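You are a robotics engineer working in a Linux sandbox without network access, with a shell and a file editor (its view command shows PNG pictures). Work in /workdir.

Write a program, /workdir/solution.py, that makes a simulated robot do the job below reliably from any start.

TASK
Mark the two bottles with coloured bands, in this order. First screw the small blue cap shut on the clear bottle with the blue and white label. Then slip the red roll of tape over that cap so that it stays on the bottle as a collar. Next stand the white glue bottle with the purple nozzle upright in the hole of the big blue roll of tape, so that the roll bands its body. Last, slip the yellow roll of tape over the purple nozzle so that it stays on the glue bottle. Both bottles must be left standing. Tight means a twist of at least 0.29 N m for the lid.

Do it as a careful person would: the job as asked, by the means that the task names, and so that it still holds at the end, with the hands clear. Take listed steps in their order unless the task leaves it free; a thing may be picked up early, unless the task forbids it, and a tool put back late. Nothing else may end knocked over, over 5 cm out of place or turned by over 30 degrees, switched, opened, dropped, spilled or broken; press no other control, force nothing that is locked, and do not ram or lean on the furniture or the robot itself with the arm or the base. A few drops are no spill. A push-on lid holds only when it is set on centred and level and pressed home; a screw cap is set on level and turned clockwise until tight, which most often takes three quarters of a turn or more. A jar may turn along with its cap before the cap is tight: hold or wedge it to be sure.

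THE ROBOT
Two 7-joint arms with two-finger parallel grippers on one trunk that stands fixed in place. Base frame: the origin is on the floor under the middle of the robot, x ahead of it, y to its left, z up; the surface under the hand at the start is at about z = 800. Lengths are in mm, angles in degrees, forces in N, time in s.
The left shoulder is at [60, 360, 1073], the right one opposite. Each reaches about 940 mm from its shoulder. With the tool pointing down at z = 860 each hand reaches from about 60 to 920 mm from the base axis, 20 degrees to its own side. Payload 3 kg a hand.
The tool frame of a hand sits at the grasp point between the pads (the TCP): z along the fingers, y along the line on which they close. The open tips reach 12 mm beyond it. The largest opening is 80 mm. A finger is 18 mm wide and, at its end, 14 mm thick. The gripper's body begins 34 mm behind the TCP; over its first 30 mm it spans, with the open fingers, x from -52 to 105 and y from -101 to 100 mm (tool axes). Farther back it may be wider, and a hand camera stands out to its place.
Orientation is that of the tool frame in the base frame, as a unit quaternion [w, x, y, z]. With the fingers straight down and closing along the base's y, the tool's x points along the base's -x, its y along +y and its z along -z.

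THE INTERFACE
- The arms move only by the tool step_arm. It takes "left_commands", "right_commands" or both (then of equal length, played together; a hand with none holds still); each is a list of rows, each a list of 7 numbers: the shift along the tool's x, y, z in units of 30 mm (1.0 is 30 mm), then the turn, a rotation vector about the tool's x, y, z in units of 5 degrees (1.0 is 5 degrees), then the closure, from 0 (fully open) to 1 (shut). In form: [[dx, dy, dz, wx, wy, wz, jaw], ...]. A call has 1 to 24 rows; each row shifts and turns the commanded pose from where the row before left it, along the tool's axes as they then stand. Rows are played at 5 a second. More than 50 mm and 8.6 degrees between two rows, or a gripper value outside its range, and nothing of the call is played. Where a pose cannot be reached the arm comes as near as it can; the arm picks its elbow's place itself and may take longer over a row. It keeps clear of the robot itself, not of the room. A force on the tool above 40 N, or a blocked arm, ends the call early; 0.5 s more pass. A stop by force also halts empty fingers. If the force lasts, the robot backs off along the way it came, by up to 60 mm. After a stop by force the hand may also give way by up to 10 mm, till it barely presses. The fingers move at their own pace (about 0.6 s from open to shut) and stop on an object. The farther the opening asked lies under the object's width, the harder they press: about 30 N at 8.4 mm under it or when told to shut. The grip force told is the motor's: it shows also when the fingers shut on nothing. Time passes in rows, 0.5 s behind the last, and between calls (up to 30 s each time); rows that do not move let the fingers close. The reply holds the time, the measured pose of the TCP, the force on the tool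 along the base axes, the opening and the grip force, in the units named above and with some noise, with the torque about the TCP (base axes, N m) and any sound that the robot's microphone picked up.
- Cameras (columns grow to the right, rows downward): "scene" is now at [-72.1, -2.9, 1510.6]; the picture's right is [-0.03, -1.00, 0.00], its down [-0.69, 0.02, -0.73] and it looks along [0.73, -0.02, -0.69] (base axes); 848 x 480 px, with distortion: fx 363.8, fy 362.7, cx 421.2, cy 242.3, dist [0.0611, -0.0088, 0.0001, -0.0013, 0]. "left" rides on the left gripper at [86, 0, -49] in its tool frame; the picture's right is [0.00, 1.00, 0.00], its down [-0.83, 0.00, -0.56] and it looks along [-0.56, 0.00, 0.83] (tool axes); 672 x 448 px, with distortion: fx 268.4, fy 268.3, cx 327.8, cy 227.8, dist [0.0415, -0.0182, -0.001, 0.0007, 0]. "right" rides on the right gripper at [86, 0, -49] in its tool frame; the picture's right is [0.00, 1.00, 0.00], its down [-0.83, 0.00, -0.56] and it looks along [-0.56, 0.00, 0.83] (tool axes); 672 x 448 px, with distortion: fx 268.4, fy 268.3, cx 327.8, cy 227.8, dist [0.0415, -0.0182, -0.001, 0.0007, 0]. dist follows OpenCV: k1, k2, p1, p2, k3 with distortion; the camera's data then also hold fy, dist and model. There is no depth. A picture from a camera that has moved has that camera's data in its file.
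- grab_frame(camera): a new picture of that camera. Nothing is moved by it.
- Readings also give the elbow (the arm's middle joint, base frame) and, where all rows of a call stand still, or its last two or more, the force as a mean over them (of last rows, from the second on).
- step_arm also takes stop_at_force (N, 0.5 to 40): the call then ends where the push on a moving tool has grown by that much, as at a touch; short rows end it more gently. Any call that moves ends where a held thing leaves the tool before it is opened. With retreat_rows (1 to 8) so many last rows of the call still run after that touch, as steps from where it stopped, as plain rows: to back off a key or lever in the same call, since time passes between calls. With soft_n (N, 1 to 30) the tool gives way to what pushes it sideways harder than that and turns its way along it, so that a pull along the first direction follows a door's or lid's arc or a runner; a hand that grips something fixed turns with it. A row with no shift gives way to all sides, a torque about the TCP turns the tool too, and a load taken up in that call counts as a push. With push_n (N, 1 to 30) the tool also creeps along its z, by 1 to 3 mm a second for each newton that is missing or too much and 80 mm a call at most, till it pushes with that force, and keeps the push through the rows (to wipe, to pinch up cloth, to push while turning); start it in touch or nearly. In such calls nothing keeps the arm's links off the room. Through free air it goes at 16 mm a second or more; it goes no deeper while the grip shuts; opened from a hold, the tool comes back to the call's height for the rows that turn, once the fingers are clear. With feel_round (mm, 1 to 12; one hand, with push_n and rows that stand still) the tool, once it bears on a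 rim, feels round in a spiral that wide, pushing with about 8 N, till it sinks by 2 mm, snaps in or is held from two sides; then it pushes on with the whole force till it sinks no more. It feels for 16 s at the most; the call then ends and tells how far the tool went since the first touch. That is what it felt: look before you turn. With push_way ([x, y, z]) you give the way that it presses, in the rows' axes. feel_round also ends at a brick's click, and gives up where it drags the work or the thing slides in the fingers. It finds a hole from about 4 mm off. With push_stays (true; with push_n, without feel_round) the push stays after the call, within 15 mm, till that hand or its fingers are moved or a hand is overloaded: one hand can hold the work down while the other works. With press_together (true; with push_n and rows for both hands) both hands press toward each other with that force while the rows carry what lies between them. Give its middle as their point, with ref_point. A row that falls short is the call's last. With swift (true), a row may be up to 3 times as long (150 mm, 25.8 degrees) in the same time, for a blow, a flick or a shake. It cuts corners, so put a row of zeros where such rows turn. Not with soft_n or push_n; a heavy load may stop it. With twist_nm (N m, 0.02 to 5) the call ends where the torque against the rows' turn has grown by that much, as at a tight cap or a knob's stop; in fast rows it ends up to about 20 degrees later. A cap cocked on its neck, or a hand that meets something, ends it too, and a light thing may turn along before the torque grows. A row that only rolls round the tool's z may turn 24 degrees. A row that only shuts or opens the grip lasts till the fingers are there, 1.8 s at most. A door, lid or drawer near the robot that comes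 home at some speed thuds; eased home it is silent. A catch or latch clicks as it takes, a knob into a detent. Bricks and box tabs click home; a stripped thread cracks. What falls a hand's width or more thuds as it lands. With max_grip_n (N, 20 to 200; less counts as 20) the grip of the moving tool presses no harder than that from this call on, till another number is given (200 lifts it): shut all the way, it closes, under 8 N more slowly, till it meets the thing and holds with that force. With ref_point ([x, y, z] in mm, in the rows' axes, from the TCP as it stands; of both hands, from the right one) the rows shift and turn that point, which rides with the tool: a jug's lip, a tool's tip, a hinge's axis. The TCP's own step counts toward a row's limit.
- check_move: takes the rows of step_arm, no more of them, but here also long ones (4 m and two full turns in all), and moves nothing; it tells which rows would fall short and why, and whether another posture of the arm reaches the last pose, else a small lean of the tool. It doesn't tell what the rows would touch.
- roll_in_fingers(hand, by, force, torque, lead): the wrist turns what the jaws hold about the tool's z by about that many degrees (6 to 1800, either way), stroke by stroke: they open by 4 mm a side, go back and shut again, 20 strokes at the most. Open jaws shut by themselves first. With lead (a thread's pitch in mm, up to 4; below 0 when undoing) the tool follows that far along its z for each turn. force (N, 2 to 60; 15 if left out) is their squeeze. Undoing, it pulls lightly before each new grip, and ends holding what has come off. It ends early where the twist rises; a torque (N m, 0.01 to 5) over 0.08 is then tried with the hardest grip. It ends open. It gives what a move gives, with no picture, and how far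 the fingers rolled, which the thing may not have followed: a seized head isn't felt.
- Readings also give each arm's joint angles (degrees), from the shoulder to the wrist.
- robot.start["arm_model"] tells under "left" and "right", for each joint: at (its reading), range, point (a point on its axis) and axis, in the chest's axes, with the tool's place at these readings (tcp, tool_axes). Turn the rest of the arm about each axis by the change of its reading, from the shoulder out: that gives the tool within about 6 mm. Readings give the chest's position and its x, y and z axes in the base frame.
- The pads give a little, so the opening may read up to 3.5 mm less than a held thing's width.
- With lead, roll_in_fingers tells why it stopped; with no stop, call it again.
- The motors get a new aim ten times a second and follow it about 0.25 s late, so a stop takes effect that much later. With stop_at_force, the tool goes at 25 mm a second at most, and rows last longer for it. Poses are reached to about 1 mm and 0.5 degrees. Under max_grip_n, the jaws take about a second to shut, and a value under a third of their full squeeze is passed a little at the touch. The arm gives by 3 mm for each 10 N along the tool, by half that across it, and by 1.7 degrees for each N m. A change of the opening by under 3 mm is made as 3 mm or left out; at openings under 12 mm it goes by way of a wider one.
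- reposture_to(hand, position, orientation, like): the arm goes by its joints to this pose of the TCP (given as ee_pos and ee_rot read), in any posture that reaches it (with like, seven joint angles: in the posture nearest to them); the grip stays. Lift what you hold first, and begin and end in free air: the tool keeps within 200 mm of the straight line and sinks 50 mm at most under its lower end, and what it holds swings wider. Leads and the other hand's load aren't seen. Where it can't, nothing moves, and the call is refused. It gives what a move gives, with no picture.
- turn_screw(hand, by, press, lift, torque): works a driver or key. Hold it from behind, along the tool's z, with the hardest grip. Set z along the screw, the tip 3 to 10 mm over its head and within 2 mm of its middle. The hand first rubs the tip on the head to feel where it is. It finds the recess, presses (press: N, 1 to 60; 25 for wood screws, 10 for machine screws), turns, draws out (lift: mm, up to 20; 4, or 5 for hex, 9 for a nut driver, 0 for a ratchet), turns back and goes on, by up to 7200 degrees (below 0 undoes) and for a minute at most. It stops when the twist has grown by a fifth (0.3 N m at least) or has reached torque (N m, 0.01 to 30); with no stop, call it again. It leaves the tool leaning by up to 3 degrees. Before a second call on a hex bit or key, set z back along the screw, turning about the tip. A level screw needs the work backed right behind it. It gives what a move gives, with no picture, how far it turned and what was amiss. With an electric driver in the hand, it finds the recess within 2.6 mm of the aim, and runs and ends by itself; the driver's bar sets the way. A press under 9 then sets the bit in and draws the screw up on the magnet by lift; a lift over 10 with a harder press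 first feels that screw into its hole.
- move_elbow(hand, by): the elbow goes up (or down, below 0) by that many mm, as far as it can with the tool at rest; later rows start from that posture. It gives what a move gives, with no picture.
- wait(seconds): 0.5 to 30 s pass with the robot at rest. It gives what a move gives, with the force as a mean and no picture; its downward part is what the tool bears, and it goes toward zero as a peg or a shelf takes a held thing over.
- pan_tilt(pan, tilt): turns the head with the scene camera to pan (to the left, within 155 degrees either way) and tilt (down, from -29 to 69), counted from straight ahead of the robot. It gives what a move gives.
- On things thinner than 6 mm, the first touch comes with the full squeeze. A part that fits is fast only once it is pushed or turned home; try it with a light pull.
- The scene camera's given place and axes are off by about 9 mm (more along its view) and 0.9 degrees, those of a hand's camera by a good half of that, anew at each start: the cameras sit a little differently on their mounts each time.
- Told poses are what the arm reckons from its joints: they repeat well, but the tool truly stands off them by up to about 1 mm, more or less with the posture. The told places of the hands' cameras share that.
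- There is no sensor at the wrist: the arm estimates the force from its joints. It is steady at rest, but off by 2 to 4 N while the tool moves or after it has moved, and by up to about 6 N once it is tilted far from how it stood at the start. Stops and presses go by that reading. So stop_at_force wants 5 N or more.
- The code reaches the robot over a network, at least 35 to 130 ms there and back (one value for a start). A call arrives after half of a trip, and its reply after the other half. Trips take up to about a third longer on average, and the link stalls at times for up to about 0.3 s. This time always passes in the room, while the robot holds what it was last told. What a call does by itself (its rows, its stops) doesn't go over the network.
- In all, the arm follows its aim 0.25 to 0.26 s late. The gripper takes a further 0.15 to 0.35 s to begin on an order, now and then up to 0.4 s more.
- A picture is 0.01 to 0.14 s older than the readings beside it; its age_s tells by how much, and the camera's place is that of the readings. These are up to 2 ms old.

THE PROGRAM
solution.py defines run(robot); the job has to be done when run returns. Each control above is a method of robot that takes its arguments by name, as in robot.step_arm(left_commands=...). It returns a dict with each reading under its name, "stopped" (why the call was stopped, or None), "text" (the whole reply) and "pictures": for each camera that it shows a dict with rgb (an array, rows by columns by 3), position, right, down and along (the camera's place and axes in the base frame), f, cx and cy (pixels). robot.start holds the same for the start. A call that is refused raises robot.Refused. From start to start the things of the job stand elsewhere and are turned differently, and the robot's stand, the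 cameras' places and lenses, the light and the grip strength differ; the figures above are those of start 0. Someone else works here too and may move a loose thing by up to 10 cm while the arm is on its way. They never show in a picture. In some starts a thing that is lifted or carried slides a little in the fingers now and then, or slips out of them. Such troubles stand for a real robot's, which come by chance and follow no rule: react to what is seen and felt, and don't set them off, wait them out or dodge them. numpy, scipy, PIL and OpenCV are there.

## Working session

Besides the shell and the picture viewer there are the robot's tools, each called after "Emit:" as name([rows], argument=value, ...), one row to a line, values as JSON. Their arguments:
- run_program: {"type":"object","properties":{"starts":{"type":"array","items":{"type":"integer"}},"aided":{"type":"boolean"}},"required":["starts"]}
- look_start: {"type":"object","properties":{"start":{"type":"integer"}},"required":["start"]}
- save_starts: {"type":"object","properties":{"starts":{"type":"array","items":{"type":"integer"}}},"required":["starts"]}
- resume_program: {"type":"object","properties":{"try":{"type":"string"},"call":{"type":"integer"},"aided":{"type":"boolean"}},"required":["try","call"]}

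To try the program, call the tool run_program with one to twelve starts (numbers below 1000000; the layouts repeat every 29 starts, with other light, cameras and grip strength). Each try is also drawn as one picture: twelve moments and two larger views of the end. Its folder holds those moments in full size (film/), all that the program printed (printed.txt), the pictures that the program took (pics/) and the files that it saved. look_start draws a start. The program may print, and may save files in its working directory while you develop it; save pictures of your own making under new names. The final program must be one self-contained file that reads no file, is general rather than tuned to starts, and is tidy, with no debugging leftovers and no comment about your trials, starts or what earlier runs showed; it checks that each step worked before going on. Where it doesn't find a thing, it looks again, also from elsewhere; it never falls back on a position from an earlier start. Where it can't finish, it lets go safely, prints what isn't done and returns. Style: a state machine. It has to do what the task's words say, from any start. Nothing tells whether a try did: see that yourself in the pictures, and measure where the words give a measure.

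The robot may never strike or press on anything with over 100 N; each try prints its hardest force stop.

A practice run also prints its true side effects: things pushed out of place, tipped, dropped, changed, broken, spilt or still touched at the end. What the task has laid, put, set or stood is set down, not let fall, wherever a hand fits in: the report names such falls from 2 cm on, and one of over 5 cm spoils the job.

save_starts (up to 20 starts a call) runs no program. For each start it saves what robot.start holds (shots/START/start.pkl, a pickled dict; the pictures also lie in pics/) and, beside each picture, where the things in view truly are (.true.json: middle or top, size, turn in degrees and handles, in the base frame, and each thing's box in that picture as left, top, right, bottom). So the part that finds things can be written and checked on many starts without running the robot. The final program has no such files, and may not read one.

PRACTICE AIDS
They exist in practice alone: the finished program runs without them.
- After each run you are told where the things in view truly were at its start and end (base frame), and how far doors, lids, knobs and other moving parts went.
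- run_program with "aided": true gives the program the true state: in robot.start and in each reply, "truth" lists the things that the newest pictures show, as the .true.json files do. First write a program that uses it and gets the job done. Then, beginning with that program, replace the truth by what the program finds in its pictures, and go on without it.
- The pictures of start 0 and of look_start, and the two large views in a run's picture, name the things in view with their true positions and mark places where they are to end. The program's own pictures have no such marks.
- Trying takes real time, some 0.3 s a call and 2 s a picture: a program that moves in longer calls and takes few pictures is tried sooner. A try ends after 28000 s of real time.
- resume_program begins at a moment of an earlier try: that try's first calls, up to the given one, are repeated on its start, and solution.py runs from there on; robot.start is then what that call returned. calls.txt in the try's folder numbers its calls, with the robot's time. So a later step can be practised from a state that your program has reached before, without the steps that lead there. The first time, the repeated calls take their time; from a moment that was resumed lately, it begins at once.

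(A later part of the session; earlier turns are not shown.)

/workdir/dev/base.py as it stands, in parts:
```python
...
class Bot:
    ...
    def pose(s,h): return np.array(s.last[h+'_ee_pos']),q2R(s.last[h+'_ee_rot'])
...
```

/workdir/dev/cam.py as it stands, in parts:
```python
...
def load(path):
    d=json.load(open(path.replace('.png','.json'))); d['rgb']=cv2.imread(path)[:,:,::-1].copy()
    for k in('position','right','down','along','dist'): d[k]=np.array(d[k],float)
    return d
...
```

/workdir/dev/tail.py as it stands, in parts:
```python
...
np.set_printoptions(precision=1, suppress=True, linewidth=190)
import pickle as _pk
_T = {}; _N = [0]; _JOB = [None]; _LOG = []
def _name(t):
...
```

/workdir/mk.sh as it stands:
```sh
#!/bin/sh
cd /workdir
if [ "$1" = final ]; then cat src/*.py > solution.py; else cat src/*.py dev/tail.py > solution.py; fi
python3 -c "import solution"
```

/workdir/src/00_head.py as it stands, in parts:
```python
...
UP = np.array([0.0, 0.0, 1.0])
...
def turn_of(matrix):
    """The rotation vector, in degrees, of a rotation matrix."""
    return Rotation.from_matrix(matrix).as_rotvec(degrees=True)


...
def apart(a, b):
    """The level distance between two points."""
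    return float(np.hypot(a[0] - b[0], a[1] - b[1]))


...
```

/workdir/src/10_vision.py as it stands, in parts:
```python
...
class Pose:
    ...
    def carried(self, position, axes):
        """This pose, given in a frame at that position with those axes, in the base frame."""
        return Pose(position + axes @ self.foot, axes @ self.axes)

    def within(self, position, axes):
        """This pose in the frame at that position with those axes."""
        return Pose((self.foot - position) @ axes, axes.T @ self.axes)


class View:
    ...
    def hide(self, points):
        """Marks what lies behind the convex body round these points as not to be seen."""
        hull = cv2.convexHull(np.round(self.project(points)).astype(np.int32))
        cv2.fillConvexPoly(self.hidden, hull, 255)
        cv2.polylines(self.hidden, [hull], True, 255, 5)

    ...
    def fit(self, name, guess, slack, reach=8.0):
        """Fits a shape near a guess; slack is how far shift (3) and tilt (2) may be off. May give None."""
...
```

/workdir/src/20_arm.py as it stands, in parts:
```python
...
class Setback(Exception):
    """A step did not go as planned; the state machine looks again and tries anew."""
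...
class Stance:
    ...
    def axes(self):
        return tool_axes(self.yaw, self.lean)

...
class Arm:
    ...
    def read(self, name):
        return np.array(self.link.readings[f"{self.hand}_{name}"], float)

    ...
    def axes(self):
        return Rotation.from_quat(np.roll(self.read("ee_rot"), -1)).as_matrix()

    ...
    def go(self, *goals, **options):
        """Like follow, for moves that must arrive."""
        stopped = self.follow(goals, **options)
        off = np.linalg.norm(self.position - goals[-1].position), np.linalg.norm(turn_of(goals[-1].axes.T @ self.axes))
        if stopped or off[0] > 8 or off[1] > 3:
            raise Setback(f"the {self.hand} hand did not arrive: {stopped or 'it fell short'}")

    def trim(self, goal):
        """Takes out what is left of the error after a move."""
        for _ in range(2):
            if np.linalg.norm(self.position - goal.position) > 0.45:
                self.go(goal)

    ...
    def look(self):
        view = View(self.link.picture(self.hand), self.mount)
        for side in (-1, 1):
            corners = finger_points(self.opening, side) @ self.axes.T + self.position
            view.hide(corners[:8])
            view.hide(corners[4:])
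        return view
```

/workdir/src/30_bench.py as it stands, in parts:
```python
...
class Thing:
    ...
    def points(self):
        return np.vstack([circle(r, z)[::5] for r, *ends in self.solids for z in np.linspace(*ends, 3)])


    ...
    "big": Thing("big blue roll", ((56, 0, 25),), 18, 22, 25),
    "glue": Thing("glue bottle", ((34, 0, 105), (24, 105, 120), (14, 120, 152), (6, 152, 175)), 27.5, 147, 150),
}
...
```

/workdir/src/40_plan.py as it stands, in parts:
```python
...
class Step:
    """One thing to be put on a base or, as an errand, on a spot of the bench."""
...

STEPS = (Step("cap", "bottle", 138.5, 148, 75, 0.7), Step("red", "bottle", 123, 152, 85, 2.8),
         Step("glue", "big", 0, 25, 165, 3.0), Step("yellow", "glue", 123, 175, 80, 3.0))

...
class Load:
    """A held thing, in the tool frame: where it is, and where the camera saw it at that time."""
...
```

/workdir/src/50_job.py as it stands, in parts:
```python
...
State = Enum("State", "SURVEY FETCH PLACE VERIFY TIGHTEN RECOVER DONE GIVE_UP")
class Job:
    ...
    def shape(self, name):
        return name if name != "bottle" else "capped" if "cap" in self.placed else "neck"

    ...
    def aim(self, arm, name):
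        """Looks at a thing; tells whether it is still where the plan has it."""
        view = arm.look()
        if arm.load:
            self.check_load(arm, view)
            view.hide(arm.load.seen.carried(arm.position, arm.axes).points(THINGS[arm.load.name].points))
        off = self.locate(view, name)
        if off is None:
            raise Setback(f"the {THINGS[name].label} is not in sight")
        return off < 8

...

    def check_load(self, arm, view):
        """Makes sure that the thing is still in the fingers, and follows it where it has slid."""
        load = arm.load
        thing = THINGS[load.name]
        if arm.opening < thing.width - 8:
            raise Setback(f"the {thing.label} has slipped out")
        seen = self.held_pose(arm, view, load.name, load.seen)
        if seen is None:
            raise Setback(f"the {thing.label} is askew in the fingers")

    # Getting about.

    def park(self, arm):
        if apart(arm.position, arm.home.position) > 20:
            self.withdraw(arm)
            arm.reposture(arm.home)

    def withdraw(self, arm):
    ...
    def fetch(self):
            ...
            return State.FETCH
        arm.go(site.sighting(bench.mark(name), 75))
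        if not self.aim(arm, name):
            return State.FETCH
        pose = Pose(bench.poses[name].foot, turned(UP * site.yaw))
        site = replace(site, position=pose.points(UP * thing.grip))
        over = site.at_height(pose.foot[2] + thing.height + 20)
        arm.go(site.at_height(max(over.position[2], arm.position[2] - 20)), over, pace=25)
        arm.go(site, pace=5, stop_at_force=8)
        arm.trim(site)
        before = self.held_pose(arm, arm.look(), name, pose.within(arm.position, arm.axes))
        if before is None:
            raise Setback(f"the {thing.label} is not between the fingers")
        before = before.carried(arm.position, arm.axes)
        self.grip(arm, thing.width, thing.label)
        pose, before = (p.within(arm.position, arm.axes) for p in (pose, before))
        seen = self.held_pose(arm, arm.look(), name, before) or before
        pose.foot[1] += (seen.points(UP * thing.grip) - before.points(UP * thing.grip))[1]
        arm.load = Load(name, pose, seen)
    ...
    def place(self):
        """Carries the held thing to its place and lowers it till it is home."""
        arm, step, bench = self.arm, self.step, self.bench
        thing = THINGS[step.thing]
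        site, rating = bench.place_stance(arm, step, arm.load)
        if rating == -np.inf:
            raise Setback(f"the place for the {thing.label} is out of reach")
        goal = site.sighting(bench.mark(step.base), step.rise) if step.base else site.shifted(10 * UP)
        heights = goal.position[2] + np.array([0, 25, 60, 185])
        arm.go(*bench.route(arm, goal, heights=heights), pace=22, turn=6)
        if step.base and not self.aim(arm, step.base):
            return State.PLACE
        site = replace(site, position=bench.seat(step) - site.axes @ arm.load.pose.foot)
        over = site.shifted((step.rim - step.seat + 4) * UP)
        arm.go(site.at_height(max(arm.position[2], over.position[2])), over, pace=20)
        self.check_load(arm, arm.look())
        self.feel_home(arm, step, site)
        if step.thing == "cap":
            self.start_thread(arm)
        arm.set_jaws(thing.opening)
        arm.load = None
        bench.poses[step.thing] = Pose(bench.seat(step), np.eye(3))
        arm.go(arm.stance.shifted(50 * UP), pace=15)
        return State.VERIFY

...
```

```bash
cd /workdir && head -48 runs/014_start5/printed.txt; sed -n 92,102p runs/014_start5/calls.txt
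```

```text
#0 t=0 SURVEY
    {'cap': '[-0.6  0.2]', 'bottle': '[-0.3  0.5]', 'red': '[-0.4 -0.3]', 'yellow': '[-0.6 -0.7]', 'big': '[-0.3 -0.1]', 'glue': '[-0.7 -0.1]'} [array([-1.5, -6.8,  4.5, -0.3, -0.9,  0.2]), array([  2.7,   0.6, -15.1,   0.3,   0.2,  -0.3])]
#27 t=46 FETCH
    plan cap None ('left', '([669.4 200.2 816. ] yaw 30 lean 0)')
    #32 locate cap off 0.6 err [-0.5 -0.4]
    #34 locate cap off 1.0 err [0.3 0.3]
    #37 held cap seen-guess [ 2.1  0.2 -1.5] tilt 1.4 grip 0.1 w 54.0
    #39 held cap seen-guess [ 0.4  0.4 -0.3] tilt 0.8 grip 38.7 w 26.6
#39 t=70 PLACE
      #40 HELD cap true-believed [-0.5  1.3 -0.4] tilt 0 w 26.6
    #42 held cap seen-guess [ 0.4  0.1 -0.8] tilt 0.3 grip 39.2 w 26.6
    #42 locate bottle off 1.4 err [ 0.1 -0.7]
    #44 held cap seen-guess [-0.1 -0.  -0.5] tilt 0.2 grip 38.5 w 26.6
      #46 stop at [634.9, 95.0, 954.5] 
      #47 HELD cap true-believed [1.4 1.3 0.3] tilt 0 w 26.6
    threaded to ([634.2  94.8 953.5] yaw -150 lean -0)
#49 t=91 VERIFY
#51 t=92 TIGHTEN
    plan ('left', '([634.1  95.3 893. ] yaw -75 lean 75)', '([634.1  95.3 951. ] yaw 135 lean 0)', 60)
    #56 locate bottle off 2.0 err [-0.9  1. ]
    #63 locate bottle off 1.4 err [-1.5 -0.2]
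    #72 stroke 60 twist -0.005 [ 0.1 -1.1] rel 61.0
    #79 stroke 60 twist 0.098 [ 0.9 18.6] rel 1.0
    #86 stroke 60 twist 0.343 [41.  27.6] rel 303.0
#91 t=171 FETCH
    plan red None ('left', '([650.6 406.7 816. ] yaw -30 lean 0)')
    #95 locate red off 0.4 err [-0.1  0. ]
      #96 TRUE red [651. 407. 809.] -> [649. 364. 809.] tilt 0
      #97 TRUE red [649. 364. 809.] -> [649. 359. 810.] tilt 0
    #97 locate red off 41.6 err [0.  6.5]
#97 t=180 FETCH
    plan red None ('left', '([649.  365.5 816. ] yaw -30 lean 0)')
      #98 TRUE red [649. 359. 810.] -> [647. 328. 809.] tilt 0
    #101 locate red off 37.8 err [ 0.3 -0.3]
#101 t=187 FETCH
    plan red None ('left', '([647.3 327.7 816. ] yaw -30 lean 0)')
    #105 locate red off 0.3 err [ 0.1 -0.2]
    #107 locate red off 0.2 err [ 0.3 -0.1]
    #112 held red seen-guess [ 0.2 -0.1 -0.1] tilt 0.1 grip 0.0 w 79.5
    #114 held red seen-guess [-0.5  1.3  0.2] tilt 0.0 grip 39.2 w 61.0
#114 t=201 PLACE
      #115 HELD red true-believed [-0.1  0.7 -0.3] tilt 0 w 61.0
    #117 held red seen-guess [ 0.5 -0.2 -0.1] tilt 0.3 grip 39.2 w 61.0
    #117 locate bottle off 2.4 err [ 0.3 -1.7]
    #119 held red seen-guess [-0.   0.1 -0.1] tilt 0.1 grip 38.7 w 61.0
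      #121 stop at [636.4, 94.2, 937.3] 
      #122 HELD red true-believed [-1.   2.1 -0.2] tilt 1 w 79.9
#123 t=218 VERIFY
92 173.4 s step_arm
93 176.3 s reposture_to
94 178.1 s step_arm
95 178.2 s grab_frame
96 180.1 s step_arm
97 180.2 s grab_frame
98 183.6 s step_arm
99 184.8 s reposture_to
100 186.6 s step_arm
101 186.7 s grab_frame
102 189.3 s step_arm
```

View /workdir/runs/014_start5/film.png

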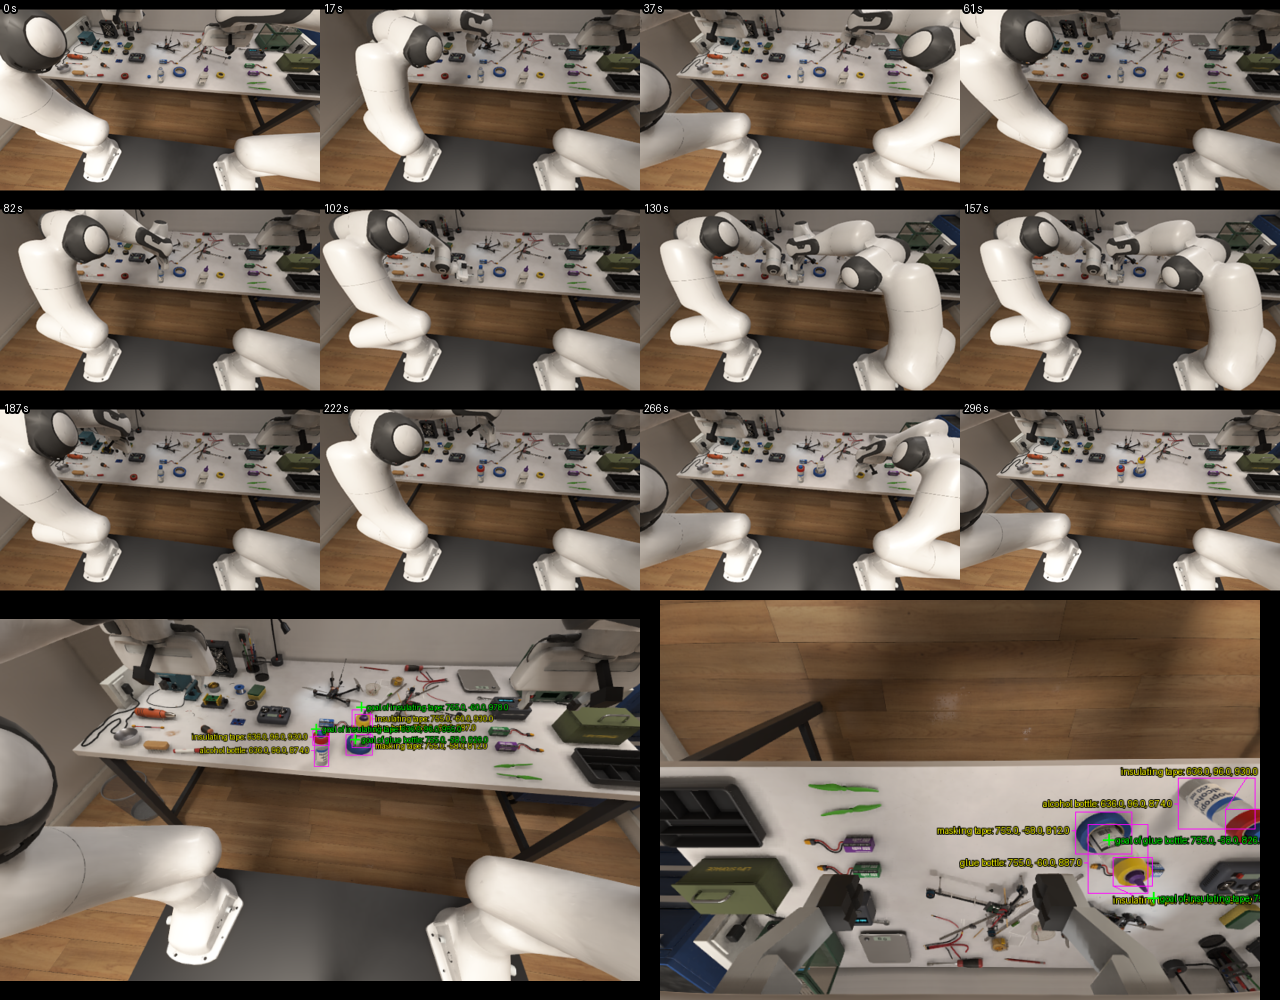

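```bash
cd /workdir && python3 - <<'EOF'
s=open('src/40_plan.py').read()
s=s.replace('Step("red", "bottle", 123, 152, 85, 2.8)','Step("red", "bottle", 121, 152, 85, 2.8)').replace('Step("glue", "big", 0, 25, 165, 3.0), Step("yellow", "glue", 123, 175, 80, 3.0)','Step("glue", "big", 0, 28, 168, 2.0), Step("yellow", "glue", 121, 175, 80, 3.0)')
open('src/40_plan.py','w').write(s)
s=open('src/30_bench.py').read()
s=s.replace("(14, 120, 152), (6, 152, 175)), 27.5,","(15, 120, 152), (6, 152, 175)), 30,")
open('src/30_bench.py','w').write(s)
s=open('src/50_job.py').read()
s=s.replace('''        arm.go(site, pace=5, stop_at_force=8)
        arm.trim(site)
        before =''','''        if not self.between_fingers(arm, name, pose):
            return State.FETCH
        arm.go(site, pace=5, stop_at_force=8)
        arm.trim(site)
        before =''')
s=s.replace('''    def check_load(self''','''    def between_fingers(self, arm, name, pose):
        seen = arm.look().fit(self.shape(name), pose, [5, 5, 0.01, 0.01, 0.01])
        return seen is not None and seen.quality > 0.4 and apart(seen.pose.foot, pose.foot) < 4

    def check_load(self''')
s=s.replace('''            raise Setback(f"the {thing.label} is askew in the fingers")
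''','''            raise Setback(f"the {thing.label} is askew in the fingers")
        middle = UP * thing.grip
        slid = np.linalg.norm(seen.points(middle) - load.seen.points(middle))
        if slid > 2.2 or np.linalg.norm(turn_of(load.seen.axes.T @ seen.axes)) > 4:
            moved = load.pose.within(load.seen.foot, load.seen.axes).carried(seen.foot, seen.axes)
            arm.load = Load(load.name, moved, seen)
            return False
        return True
''')
s=s.replace('''            self.check_load(arm, view)
            view.hide(''','''            if not self.check_load(arm, view):
                return False
            view.hide(''')
s=s.replace('''        self.check_load(arm, arm.look())
        self.feel_home''','''        if not self.check_load(arm, arm.look()):
            return State.PLACE
        self.feel_home''')
s=s.replace('''        self.check_load(arm, view)
''','XX')
open('src/50_job.py','w').write(s)
s=open('dev/tail.py').read()
s=s.replace("import pickle as _pk\n",'''import builtins as _b, traceback as _tb
def print(*a):
    with open('log.txt', 'a') as f: _b.print(*a, file=f)
    if str(a[0]).split(':')[0] in State.__members__ or str(a[0]).startswith(('END', 'Not ')): _b.print(*a)
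''')
open('dev/tail.py','w').write(s)
EOF
./mk.sh
```

```text
(no output)
```

Emit:
run_program(starts=[0,1,2,3,4,6,8,9], aided=true)

```text
start 0: the program ran to its end; ended at 299 s after 191 calls; force stops 0; side effects: alcohol was pushed out of place; picture: runs/015_start0/film.png
truly, at the start (base frame, mm): alcohol bottle middle [766.0, 113.0, 874.0], turned 115.0 degrees; insulating tape middle [885.0, 394.0, 809.0], turned 172.0 degrees; glue bottle middle [755.0, -86.0, 887.0], turned 85.0 degrees; masking tape middle [885.0, 49.0, 812.0], turned 76.0 degrees; insulating tape middle [869.0, -379.0, 809.0], turned 125.0 degrees; lid middle [770.0, 200.0, 808.0], turned -90.0 degrees
truly, at the end (base frame, mm): alcohol bottle middle [732.0, 22.0, 874.0], turned 126.0 degrees; insulating tape middle [885.0, 394.0, 809.0], turned 172.0 degrees; glue bottle middle [755.0, -86.0, 887.0], turned 85.0 degrees; masking tape middle [885.0, 49.0, 812.0], turned 76.0 degrees; insulating tape middle [869.0, -379.0, 809.0], turned 125.0 degrees; lid middle [732.0, 22.0, 944.0], turned -114.0 degrees; flight battery middle [985.0, 100.0, 814.0], turned -90.0 degrees; red lead of the blue battery middle [996.0, 25.0, 804.0]; blue battery plug middle [985.0, -28.0, 804.0], turned 0.0 degrees; black lead of the blue battery middle [1006.0, 25.0, 803.0]; arming switch middle [979.0, 320.0, 840.0], slid to 0.0 (shut 0.0, open 10.0); pitch stick middle [1023.0, 317.0, 851.0], turned to 0.0 degrees (shut -26.0, open 26.0)
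truly, parts that move: beeper switch slides from 0 (shut) to 10 (open) mm: 0 at the start, 0 to 0 on the way, 0 at the end; throttle stick turns from -26 (shut) to 26 (open) degrees: -26 at the start, -26 to -26 on the way, -26 at the end; arming switch slides from 0 (shut) to 10 (open) mm: 0 at the start, 0 to 0 on the way, 0 at the end; radio power switch slides from 0 (shut) to 10 (open) mm: 0 at the start, 0 to 0 on the way, 0 at the end; pitch stick turns from -26 (shut) to 26 (open) degrees: 0 at the start, 0 to 0 on the way, 0 at the end; tail tricopter motor turns from 0 (shut) to 360 (open) degrees: -0 at the start, -0 to -0 on the way, -0 at the end; right tricopter motor turns from 0 (shut) to 360 (open) degrees: -0 at the start, -0 to -0 on the way, -0 at the end; flight camera turns from 0 (shut) to 50 (open) degrees: 17 at the start, 17 to 17 on the way, 17 at the end
TIGHTEN: the cap did not get tight
END 298.6 191 {'cap'} False

start 1: the program ran to its end; ended at 231 s after 132 calls; force stops 0; side effects: none; picture: runs/015_start1/film.png
truly, at the start (base frame, mm): alcohol bottle middle [622.0, 14.0, 874.0], turned 82.0 degrees; insulating tape middle [728.0, 436.0, 809.0], turned 150.0 degrees; glue bottle middle [602.0, -208.0, 887.0], turned 78.0 degrees; masking tape middle [755.0, 53.0, 812.0], turned -173.0 degrees; insulating tape middle [646.0, -550.0, 809.0], turned -177.0 degrees; lid middle [670.0, 150.0, 808.0], turned -90.0 degrees; arming switch middle [879.0, 270.0, 840.0], slid to 0.0 (shut 0.0, open 10.0); pitch stick middle [923.0, 267.0, 851.0], turned to 0.0 degrees (shut -26.0, open 26.0); beeper switch middle [879.0, 360.0, 840.0], slid to 0.0 (shut 0.0, open 10.0); throttle stick middle [914.0,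 353.0, 849.0], turned to -26.0 degrees (shut -26.0, open 26.0); radio power switch middle [927.0, 315.0, 840.0], slid to 0.0 (shut 0.0, open 10.0); radio transmitter middle [919.0, 310.0, 818.0], turned -90.0 degrees; flight battery middle [885.0, 50.0, 814.0], turned -90.0 degrees
truly, at the end (base frame, mm): alcohol bottle middle [622.0, 12.0, 874.0], turned 74.0 degrees; insulating tape middle [622.0, 12.0, 931.0], turned 120.0 degrees; glue bottle middle [601.0, -207.0, 887.0], turned 77.0 degrees; masking tape middle [755.0, 53.0, 812.0], turned -173.0 degrees; insulating tape middle [646.0, -550.0, 809.0], turned -177.0 degrees; lid middle [622.0, 12.0, 944.0], turned 16.0 degrees; blue battery plug middle [885.0, -79.0, 804.0], turned 0.0 degrees; red lead of the blue battery middle [896.0, -26.0, 804.0]; black lead of the blue battery middle [906.0, -25.0, 803.0]; right tricopter motor middle [960.0, -279.0, 822.0], turned to -0.0 degrees (shut 0.0, open 360.0); flight battery middle [885.0, 50.0, 814.0], turned -90.0 degrees; thin bamboo skewer middle [999.0, -155.0, 809.0], turned 131.0 degrees
truly, parts that move: arming switch slides from 0 (shut) to 10 (open) mm: 0 at the start, 0 to 0 on the way, 0 at the end; pitch stick turns from -26 (shut) to 26 (open) degrees: 0 at the start, 0 to 0 on the way, 0 at the end; beeper switch slides from 0 (shut) to 10 (open) mm: 0 at the start, 0 to 0 on the way, 0 at the end; throttle stick turns from -26 (shut) to 26 (open) degrees: -26 at the start, -26 to -26 on the way, -26 at the end; radio power switch slides from 0 (shut) to 10 (open) mm: 0 at the start, 0 to 0 on the way, 0 at the end; tail tricopter motor turns from 0 (shut) to 360 (open) degrees: -0 at the start, -0 to -0 on the way, -0 at the end; right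 tricopter motor turns from 0 (shut) to 360 (open) degrees: -0 at the start, -0 to -0 on the way, -0 at the end; left tricopter motor turns from 0 (shut) to 360 (open) degrees: -0 at the start, -0 to -0 on the way, -0 at the end
PLACE: the right hand did not arrive: stopped in row 4 (right hand): the held thing left the tool; the commanded pose is now the measured one
END 231.4 132 {'cap', 'red'} True

start 2: the program ran to its end; ended at 93 s after 52 calls; force stops 0; side effects: none; picture: runs/015_start2/film.png
truly, at the start (base frame, mm): alcohol bottle middle [791.0, 36.0, 874.0], turned 118.0 degrees; insulating tape middle [714.0, 469.0, 809.0], turned -175.0 degrees; glue bottle middle [668.0, -214.0, 887.0], turned -134.0 degrees; masking tape middle [838.0, -241.0, 812.0], turned -124.0 degrees; insulating tape middle [666.0, -334.0, 809.0], turned 115.0 degrees; lid middle [720.0, 150.0, 808.0], turned -90.0 degrees
truly, at the end (base frame, mm): alcohol bottle middle [792.0, 35.0, 874.0], turned 115.0 degrees; glue bottle middle [668.0, -214.0, 887.0], turned -134.0 degrees; masking tape middle [838.0, -241.0, 812.0], turned -124.0 degrees; insulating tape middle [666.0, -334.0, 809.0], turned 115.0 degrees; lid middle [792.0, 35.0, 946.0], turned -150.0 degrees; flight battery middle [935.0, 50.0, 814.0], turned -90.0 degrees; red lead of the blue battery middle [946.0, -26.0, 804.0]; black lead of the blue battery middle [956.0, -25.0, 803.0]; blue battery plug middle [935.0, -79.0, 804.0], turned 0.0 degrees; arming switch middle [929.0, 270.0, 840.0], slid to 0.0 (shut 0.0, open 10.0); pitch stick middle [973.0, 267.0, 851.0], turned to 0.0 degrees (shut -26.0, open 26.0); flight camera middle [1118.0, 57.0, 842.0], turned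 to 17.0 degrees (shut 0.0, open 50.0); front left propeller middle [1109.0, -43.0, 835.0], turned -90.0 degrees; front left motor middle [1109.0, -43.0, 827.0], turned to -0.0 degrees (shut 0.0, open 360.0); thin bamboo skewer middle [1049.0, -155.0, 809.0], turned 131.0 degrees; radio power switch middle [977.0, 315.0, 840.0], slid to 0.0 (shut 0.0, open 10.0)
truly, parts that move: beeper switch slides from 0 (shut) to 10 (open) mm: 0 at the start, 0 to 0 on the way, 0 at the end; arming switch slides from 0 (shut) to 10 (open) mm: 0 at the start, 0 to 0 on the way, 0 at the end; throttle stick turns from -26 (shut) to 26 (open) degrees: -26 at the start, -26 to -26 on the way, -26 at the end; radio power switch slides from 0 (shut) to 10 (open) mm: 0 at the start, 0 to 0 on the way, 0 at the end; pitch stick turns from -26 (shut) to 26 (open) degrees: 0 at the start, 0 to 0 on the way, 0 at the end; tail tricopter motor turns from 0 (shut) to 360 (open) degrees: -0 at the start, -0 to -0 on the way, -0 at the end; right tricopter motor turns from 0 (shut) to 360 (open) degrees: -0 at the start, -0 to -0 on the way, -0 at the end; flight camera turns from 0 (shut) to 50 (open) degrees: 17 at the start, 17 to 17 on the way, 17 at the end
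VERIFY: the left hand did not arrive: it fell short
END 92.7 52 set() False

start 3: the program ran to its end; ended at 283 s after 184 calls; force stops 0; side effects: alcohol was pushed out of place; picture: runs/015_start3/film.png
truly, at the start (base frame, mm): alcohol bottle middle [799.0, 101.0, 874.0], turned -144.0 degrees; insulating tape middle [771.0, 198.0, 809.0], turned -161.0 degrees; glue bottle middle [688.0, -45.0, 887.0], turned 20.0 degrees; masking tape middle [829.0, -186.0, 812.0], turned -5.0 degrees; insulating tape middle [712.0, -440.0, 809.0], turned 69.0 degrees; lid middle [670.0, 150.0, 808.0], turned -90.0 degrees; arming switch middle [879.0, 270.0, 840.0], slid to 0.0 (shut 0.0, open 10.0); beeper switch middle [879.0, 360.0, 840.0], slid to 0.0 (shut 0.0, open 10.0); pitch stick middle [923.0, 267.0, 851.0], turned to 0.0 degrees (shut -26.0, open 26.0)
truly, at the end (base frame, mm): alcohol bottle middle [638.0, 44.0, 874.0], turned -173.0 degrees; insulating tape middle [771.0, 198.0, 809.0], turned -161.0 degrees; glue bottle middle [688.0, -45.0, 887.0], turned 20.0 degrees; masking tape middle [829.0, -186.0, 812.0], turned -5.0 degrees; insulating tape middle [712.0, -440.0, 809.0], turned 69.0 degrees; lid middle [638.0, 44.0, 944.0], turned -26.0 degrees; flight battery middle [885.0, 50.0, 814.0], turned -90.0 degrees; arming switch middle [879.0, 270.0, 840.0], slid to 0.0 (shut 0.0, open 10.0); pitch stick middle [923.0, 267.0, 851.0], turned to 0.0 degrees (shut -26.0, open 26.0); red lead of the blue battery middle [896.0, -25.0, 804.0]; black lead of the blue battery middle [906.0, -25.0, 803.0]; blue battery plug middle [885.0, -78.0, 804.0], turned 0.0 degrees; beeper switch middle [879.0, 360.0, 840.0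], slid to 0.0 (shut 0.0, open 10.0); radio power switch middle [927.0, 315.0, 840.0], slid to 0.0 (shut 0.0, open 10.0); radio transmitter middle [919.0, 310.0, 818.0], turned -90.0 degrees; throttle stick middle [914.0, 353.0, 849.0], turned to -26.0 degrees (shut -26.0, open 26.0)
truly, parts that move: arming switch slides from 0 (shut) to 10 (open) mm: 0 at the start, 0 to 0 on the way, 0 at the end; beeper switch slides from 0 (shut) to 10 (open) mm: 0 at the start, 0 to 0 on the way, 0 at the end; pitch stick turns from -26 (shut) to 26 (open) degrees: 0 at the start, 0 to 0 on the way, 0 at the end; throttle stick turns from -26 (shut) to 26 (open) degrees: -26 at the start, -26 to -26 on the way, -26 at the end; radio power switch slides from 0 (shut) to 10 (open) mm: 0 at the start, 0 to 0 on the way, 0 at the end; board holder thumbscrew turns from 0 (shut) to 300 (open) degrees: 300 at the start, 300 to 300 on the way, 300 at the end; tail tricopter motor turns from 0 (shut) to 360 (open) degrees: -0 at the start, -0 to -0 on the way, -0 at the end; right tricopter motor turns from 0 (shut) to 360 (open) degrees: -0 at the start, -0 to -0 on the way, -0 at the end
TIGHTEN: the cap did not get tight
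END 283.3 184 {'cap'} False

start 4: the program ran to its end; ended at 256 s after 158 calls; force stops 0; side effects: none; picture: runs/015_start4/film.png
truly, at the start (base frame, mm): alcohol bottle middle [709.0, -22.0, 874.0], turned 22.0 degrees; insulating tape middle [675.0, 423.0, 809.0], turned 11.0 degrees; glue bottle middle [667.0, -293.0, 887.0], turned 119.0 degrees; masking tape middle [838.0, -58.0, 812.0], turned 58.0 degrees; insulating tape middle [833.0, -273.0, 809.0], turned 104.0 degrees; lid middle [720.0, 200.0, 808.0], turned -90.0 degrees; arming switch middle [929.0, 320.0, 840.0], slid to 0.0 (shut 0.0, open 10.0); beeper switch middle [929.0, 410.0, 840.0], slid to 0.0 (shut 0.0, open 10.0)
truly, at the end (base frame, mm): alcohol bottle middle [706.0, -23.0, 874.0], turned 11.0 degrees; insulating tape middle [675.0, 423.0, 809.0], turned 11.0 degrees; glue bottle middle [667.0, -293.0, 887.0], turned 119.0 degrees; masking tape middle [838.0, -58.0, 812.0], turned 58.0 degrees; insulating tape middle [833.0, -273.0, 809.0], turned 104.0 degrees; lid middle [706.0, -23.0, 944.0], turned -65.0 degrees; flight battery middle [935.0, 100.0, 814.0], turned -90.0 degrees; blue battery plug middle [935.0, -29.0, 804.0], turned 0.0 degrees; red lead of the blue battery middle [946.0, 24.0, 804.0]; black lead of the blue battery middle [956.0, 25.0, 803.0]; arming switch middle [929.0, 320.0, 840.0], slid to 0.0 (shut 0.0, open 10.0)
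truly, parts that move: arming switch slides from 0 (shut) to 10 (open) mm: 0 at the start, 0 to 0 on the way, 0 at the end; beeper switch slides from 0 (shut) to 10 (open) mm: 0 at the start, 0 to 0 on the way, 0 at the end; throttle stick turns from -26 (shut) to 26 (open) degrees: -26 at the start, -26 to -26 on the way, -26 at the end; radio power switch slides from 0 (shut) to 10 (open) mm: 0 at the start, 0 to 0 on the way, 0 at the end; pitch stick turns from -26 (shut) to 26 (open) degrees: 0 at the start, 0 to 0 on the way, 0 at the end; tail tricopter motor turns from 0 (shut) to 360 (open) degrees: -0 at the start, -0 to -0 on the way, -0 at the end; right tricopter motor turns from 0 (shut) to 360 (open) degrees: -0 at the start, -0 to -0 on the way, -0 at the end; left tricopter motor turns from 0 (shut) to 360 (open) degrees: -0 at the start, -0 to -0 on the way, -0 at the end
TIGHTEN: the cap did not get tight
END 255.7 158 {'cap'} False

start 6: the program ran to its end; ended at 267 s after 161 calls; force stops 0; side effects: none; picture: runs/015_start6/film.png
truly, at the start (base frame, mm): alcohol bottle middle [655.0, 141.0, 874.0], turned 108.0 degrees; insulating tape middle [728.0, 332.0, 809.0], turned -109.0 degrees; glue bottle middle [701.0, -186.0, 887.0], turned -128.0 degrees; masking tape middle [770.0, -27.0, 812.0], turned -147.0 degrees; insulating tape middle [670.0, -301.0, 809.0], turned -148.0 degrees; lid middle [670.0, 250.0, 808.0], turned -90.0 degrees; arming switch middle [879.0, 370.0, 840.0], slid to 0.0 (shut 0.0, open 10.0)
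truly, at the end (base frame, mm): alcohol bottle middle [654.0, 140.0, 874.0], turned 97.0 degrees; insulating tape middle [728.0, 332.0, 809.0], turned -109.0 degrees; glue bottle middle [701.0, -186.0, 887.0], turned -128.0 degrees; masking tape middle [770.0, -27.0, 812.0], turned -147.0 degrees; insulating tape middle [670.0, -301.0, 809.0], turned -148.0 degrees; lid middle [654.0, 140.0, 944.0], turned 40.0 degrees; flight battery middle [885.0, 150.0, 814.0], turned -90.0 degrees; arming switch middle [879.0, 370.0, 840.0], slid to 0.0 (shut 0.0, open 10.0); red lead of the blue battery middle [896.0, 74.0, 804.0]; pitch stick middle [923.0, 367.0, 851.0], turned to 0.0 degrees (shut -26.0, open 26.0); black lead of the blue battery middle [906.0, 75.0, 803.0]; blue battery plug middle [885.0, 21.0, 804.0], turned 0.0 degrees; radio power switch middle [927.0, 415.0, 840.0], slid to 0.0 (shut 0.0, open 10.0); radio transmitter middle [919.0, 410.0, 818.0], turned -90.0 degrees
truly, parts that move: arming switch slides from 0 (shut) to 10 (open) mm: 0 at the start, 0 to 0 on the way, 0 at the end; beeper switch slides from 0 (shut) to 10 (open) mm: 0 at the start, 0 to 0 on the way, 0 at the end; pitch stick turns from -26 (shut) to 26 (open) degrees: 0 at the start, 0 to 0 on the way, 0 at the end; throttle stick turns from -26 (shut) to 26 (open) degrees: -26 at the start, -26 to -26 on the way, -26 at the end; radio power switch slides from 0 (shut) to 10 (open) mm: 0 at the start, 0 to 0 on the way, 0 at the end; front left motor turns from 0 (shut) to 360 (open) degrees: -0 at the start, -0 to -0 on the way, -0 at the end; flight camera turns from 0 (shut) to 50 (open) degrees: 17 at the start, 17 to 17 on the way, 17 at the end; tail tricopter motor turns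 from 0 (shut) to 360 (open) degrees: -0 at the start, -0 to -0 on the way, -0 at the end
TIGHTEN: the cap did not get tight
END 266.8 161 {'cap'} False

start 8: the program ran to its end; ended at 61 s after 30 calls; force stops 0; side effects: none; picture: runs/015_start8/film.png
truly, at the start (base frame, mm): alcohol bottle middle [735.0, 137.0, 874.0], turned -163.0 degrees; insulating tape middle [799.0, 437.0, 809.0], turned -26.0 degrees; glue bottle middle [854.0, -201.0, 887.0], turned -42.0 degrees; masking tape middle [861.0, 24.0, 812.0], turned 56.0 degrees; insulating tape middle [900.0, -478.0, 809.0], turned 144.0 degrees; lid middle [770.0, 200.0, 808.0], turned -90.0 degrees
truly, at the end (base frame, mm): alcohol bottle middle [735.0, 137.0, 874.0], turned -163.0 degrees; insulating tape middle [799.0, 437.0, 809.0], turned -26.0 degrees; glue bottle middle [854.0, -201.0, 887.0], turned -42.0 degrees; masking tape middle [861.0, 24.0, 812.0], turned 56.0 degrees; insulating tape middle [900.0, -478.0, 809.0], turned 144.0 degrees; lid middle [770.0, 200.0, 808.0], turned -90.0 degrees; beeper switch middle [979.0, 410.0, 840.0], slid to 0.0 (shut 0.0, open 10.0); arming switch middle [979.0, 320.0, 840.0], slid to 0.0 (shut 0.0, open 10.0); throttle stick middle [1014.0, 403.0, 849.0], turned to -26.0 degrees (shut -26.0, open 26.0); pitch stick middle [1023.0, 317.0, 851.0], turned to 0.0 degrees (shut -26.0, open 26.0); radio power switch middle [1027.0, 365.0, 840.0], slid to 0.0 (shut 0.0, open 10.0); marker pen middle [730.0, 660.0, 809.0], turned -80.0 degrees; radio transmitter middle [1019.0, 360.0, 818.0], turned -90.0 degrees; stubby screwdriver middle [860.0, 620.0, 816.0], turned -110.0 degrees; circuit board middle [965.0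, 530.0, 804.0], turned -90.0 degrees
truly, parts that move: beeper switch slides from 0 (shut) to 10 (open) mm: 0 at the start, 0 to 0 on the way, 0 at the end; throttle stick turns from -26 (shut) to 26 (open) degrees: -26 at the start, -26 to -26 on the way, -26 at the end; arming switch slides from 0 (shut) to 10 (open) mm: 0 at the start, 0 to 0 on the way, 0 at the end; radio power switch slides from 0 (shut) to 10 (open) mm: 0 at the start, 0 to 0 on the way, 0 at the end; pitch stick turns from -26 (shut) to 26 (open) degrees: 0 at the start, 0 to 0 on the way, 0 at the end; tail tricopter motor turns from 0 (shut) to 360 (open) degrees: -0 at the start, -0 to -0 on the way, -0 at the end; right tricopter motor turns from 0 (shut) to 360 (open) degrees: -0 at the start, -0 to -0 on the way, -0 at the end
FETCH: there is no free way for the left hand
END 61.2 30 set() False

start 9: the program ran to its end; ended at 95 s after 54 calls; force stops 0; side effects: none; picture: runs/015_start9/film.png
truly, at the start (base frame, mm): alcohol bottle middle [788.0, 103.0, 874.0], turned -80.0 degrees; insulating tape middle [840.0, 216.0, 809.0], turned -58.0 degrees; glue bottle middle [685.0, -249.0, 887.0], turned 20.0 degrees; masking tape middle [790.0, -34.0, 812.0], turned 36.0 degrees; insulating tape middle [773.0, -493.0, 809.0], turned 171.0 degrees; lid middle [720.0, 200.0, 808.0], turned -90.0 degrees
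truly, at the end (base frame, mm): alcohol bottle middle [789.0, 102.0, 874.0], turned -93.0 degrees; insulating tape middle [840.0, 216.0, 809.0], turned -58.0 degrees; glue bottle middle [685.0, -249.0, 887.0], turned 20.0 degrees; masking tape middle [790.0, -34.0, 812.0], turned 36.0 degrees; insulating tape middle [773.0, -493.0, 809.0], turned 171.0 degrees; lid middle [789.0, 102.0, 946.0], turned -172.0 degrees; flight battery middle [935.0, 100.0, 814.0], turned -90.0 degrees; red lead of the blue battery middle [946.0, 25.0, 804.0]; black lead of the blue battery middle [956.0, 25.0, 803.0]; blue battery plug middle [935.0, -28.0, 804.0], turned 0.0 degrees; arming switch middle [929.0, 320.0, 840.0], slid to 0.0 (shut 0.0, open 10.0); pitch stick middle [973.0, 317.0, 851.0], turned to 0.0 degrees (shut -26.0, open 26.0); radio power switch middle [977.0, 365.0, 840.0], slid to 0.0 (shut 0.0, open 10.0); radio transmitter middle [969.0, 360.0, 818.0], turned -90.0 degrees; flight camera middle [1118.0, 107.0, 842.0], turned to 17.0 degrees (shut 0.0, open 50.0); beeper switch middle [929.0, 410.0, 840.0], slid to 0.0 (shut 0.0, open 10.0)
truly, parts that move: arming switch slides from 0 (shut) to 10 (open) mm: 0 at the start, 0 to 0 on the way, 0 at the end; beeper switch slides from 0 (shut) to 10 (open) mm: 0 at the start, 0 to 0 on the way, 0 at the end; throttle stick turns from -26 (shut) to 26 (open) degrees: -26 at the start, -26 to -26 on the way, -26 at the end; radio power switch slides from 0 (shut) to 10 (open) mm: 0 at the start, 0 to 0 on the way, 0 at the end; pitch stick turns from -26 (shut) to 26 (open) degrees: 0 at the start, 0 to 0 on the way, 0 at the end; tail tricopter motor turns from 0 (shut) to 360 (open) degrees: -0 at the start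, -0 to -0 on the way, -0 at the end; right tricopter motor turns from 0 (shut) to 360 (open) degrees: -0 at the start, -0 to -0 on the way, -0 at the end; left tricopter motor turns from 0 (shut) to 360 (open) degrees: -0 at the start, -0 to -0 on the way, -0 at the end
FETCH: the left hand did not arrive: it fell short
END 94.9 54 {'cap'} False
```

```bash
cd /workdir; for k in 0 3 4 6; do echo == $k; grep -E "stroke|TIGHTEN|plan \(|threaded" runs/015_start$k/log.txt | cut -c1-120 | head -12; done; echo; tail -8 runs/015_start1/log.txt; tail -12 runs/015_start2/log.txt; tail -3 runs/015_start8/log.txt; tail -8 runs/015_start9/log.txt
```

```text
== 0
    threaded to ([766.1 112.4 953.1] yaw -180 lean -0)
#60 t=105 TIGHTEN
#83 t=134 TIGHTEN
    plan ('left', '([735.  20. 893.] yaw -75 lean 75)', '([735.  20. 951.] yaw 135 lean 0)', 60)
    #102 stroke 60 twist 0.067 [ 1.  12.4] rel 243.0
    #110 stroke 60 twist 0.016 [-1.9  5.1] rel 183.0
    #118 stroke 60 twist 0.324 [20.  44.8] rel 125.0
    #126 stroke 6 twist -0.136 [-14.  -13.2] rel 123.0
    #134 stroke 1 twist -0.390 [-36.  -42.1] rel 122.0
    #142 stroke 3 twist -0.248 [-22.  -27.5] rel 119.0
    #150 stroke 6 twist -0.057 [-6.  -5.5] rel 119.0
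    #156 stroke 2 twist -0.303 [-16.  -44.7] rel 120.0
== 3
    threaded to ([800.3  98.1 953.5] yaw -112 lean 15)
#55 t=94 TIGHTEN
#77 t=122 TIGHTEN
    plan ('left', '([640.  40. 893.] yaw -75 lean 75)', '([640.  40. 951.] yaw 135 lean 0)', 60)
    #98 stroke 60 twist 0.049 [5.9 3.9] rel 292.0
    #106 stroke 60 twist 0.040 [4.  3.9] rel 233.0
    #114 stroke 60 twist 0.026 [2.  3.3] rel 172.0
    #122 stroke 13 twist -0.080 [-8. -8.] rel 160.0
    #128 stroke 5 twist -0.045 [-5. -4.] rel 155.0
    #136 stroke 2 twist -0.236 [-25.  -22.2] rel 152.0
    #142 stroke 2 twist -0.284 [-35.1 -21.7] rel 149.0
    #150 stroke 2 twist -0.302 [-35.  -25.3] rel 147.0
== 4
    threaded to ([708.9 -22.9 953. ] yaw -195 lean 0)
#53 t=96 TIGHTEN
    plan ('left', '([709.3 -22.2 893. ] yaw -75 lean 75)', '([709.3 -22.2 951. ] yaw 135 lean 0)', 60)
    #73 stroke 60 twist -0.020 [-9.9  5.9] rel 41.0
    #81 stroke 60 twist -0.095 [-13.  -6.] rel 341.0
    #89 stroke 55 twist -0.178 [-18.1 -17.6] rel 286.0
    #96 stroke 1 twist -0.312 [-24.  -38.5] rel 285.0
    #104 stroke 2 twist -0.270 [-23.9 -30.1] rel 286.0
    #112 stroke 1 twist -0.140 [-15. -13.] rel 286.0
    #120 stroke 1 twist -0.291 [-34.9 -23.4] rel 285.0
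    #126 stroke 2 twist -0.264 [-24.  -28.8] rel 286.0
    #132 stroke 2 twist -0.322 [-23.  -41.3] rel 286.0
== 6
    threaded to ([656.1 139.7 956.4] yaw -135 lean 16)
#55 t=101 TIGHTEN
    plan ('left', '([655.9 140.3 893. ] yaw -60 lean 75)', '([655.9 140.3 951. ] yaw 150 lean 0)', 60)
    #75 stroke 60 twist -0.011 [-2.1 -0.1] rel 62.0
    #83 stroke 60 twist 0.056 [2.9 8.2] rel 2.0
    #91 stroke 52 twist 0.005 [ 1.  -0.1] rel 311.0
    #97 stroke 2 twist -0.225 [-23. -22.] rel 308.0
    #105 stroke 2 twist -0.262 [-22.  -30.3] rel 305.0
    #113 stroke 1 twist -0.270 [-26. -28.] rel 304.0
    #119 stroke 2 twist -0.110 [ -4. -18.] rel 304.0
    #127 stroke 3 twist -0.335 [-34.9 -32.1] rel 303.0
    #135 stroke 2 twist -0.276 [-30.  -25.2] rel 303.0

    #123 locate glue off 0.3 err [-1.5 -0.5]
    #129 held glue seen-guess [-1.9  0.1  0.8] tilt 0.6 grip 0.0 w 56.0
    #131 held glue seen-guess [-0.6  1.7  0.4] tilt 0.6 grip 31.4 w 29.1
#131 t=230 PLACE
      #132 HELD glue true-believed [ -8.1 -14.1 -45.2] tilt 0 w 0.0
      #132 stop at [609.5, -193.1, 992.4] stopped in row 4 (right hand): the held thing left the tool; the commanded pose is now the measured one
PLACE: the right hand did not arrive: stopped in row 4 (right hand): the held thing left the tool; the commanded pose is now the measured one
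END 231.4 132 {'cap', 'red'} True
    #42 held cap seen-guess [-0.4  0.1  0.1] tilt 0.2 grip 31.5 w 26.7
#42 t=74 PLACE
      #43 HELD cap true-believed [-0.8  0.8 -0.2] tilt 0 w 26.7
    #44 held cap seen-guess [ 0.1  0.  -0.3] tilt 0.6 grip 32.1 w 26.7
    #44 locate bottle off 0.3 err [ 0.6 -1.1]
    #46 held cap seen-guess [ 0.9 -0.  -0.6] tilt 0.1 grip 32.3 w 26.7
      #48 stop at [792.0, 35.0, 954.6] 
      #49 HELD cap true-believed [1.1 1.2 0.5] tilt 0 w 26.7
    threaded to ([791.3  34.6 953.7] yaw -105 lean 16)
#51 t=92 VERIFY
VERIFY: the left hand did not arrive: it fell short
END 92.7 52 set() False
    plan cap None ('left', '([770.1 200.  816. ] yaw 75 lean -45)')
FETCH: there is no free way for the left hand
END 61.2 30 set() False
#51 t=90 VERIFY
#53 t=91 TIGHTEN
    plan None
    plan bottle [690.  20. 800.] ('left', '([789.4 101.9 951. ] yaw -45 lean 15)')
#53 t=91 FETCH
    plan bottle [690.  20. 800.] ('left', '([789.4 101.9 951. ] yaw -45 lean 15)')
FETCH: the left hand did not arrive: it fell short
END 94.9 54 {'cap'} False
```

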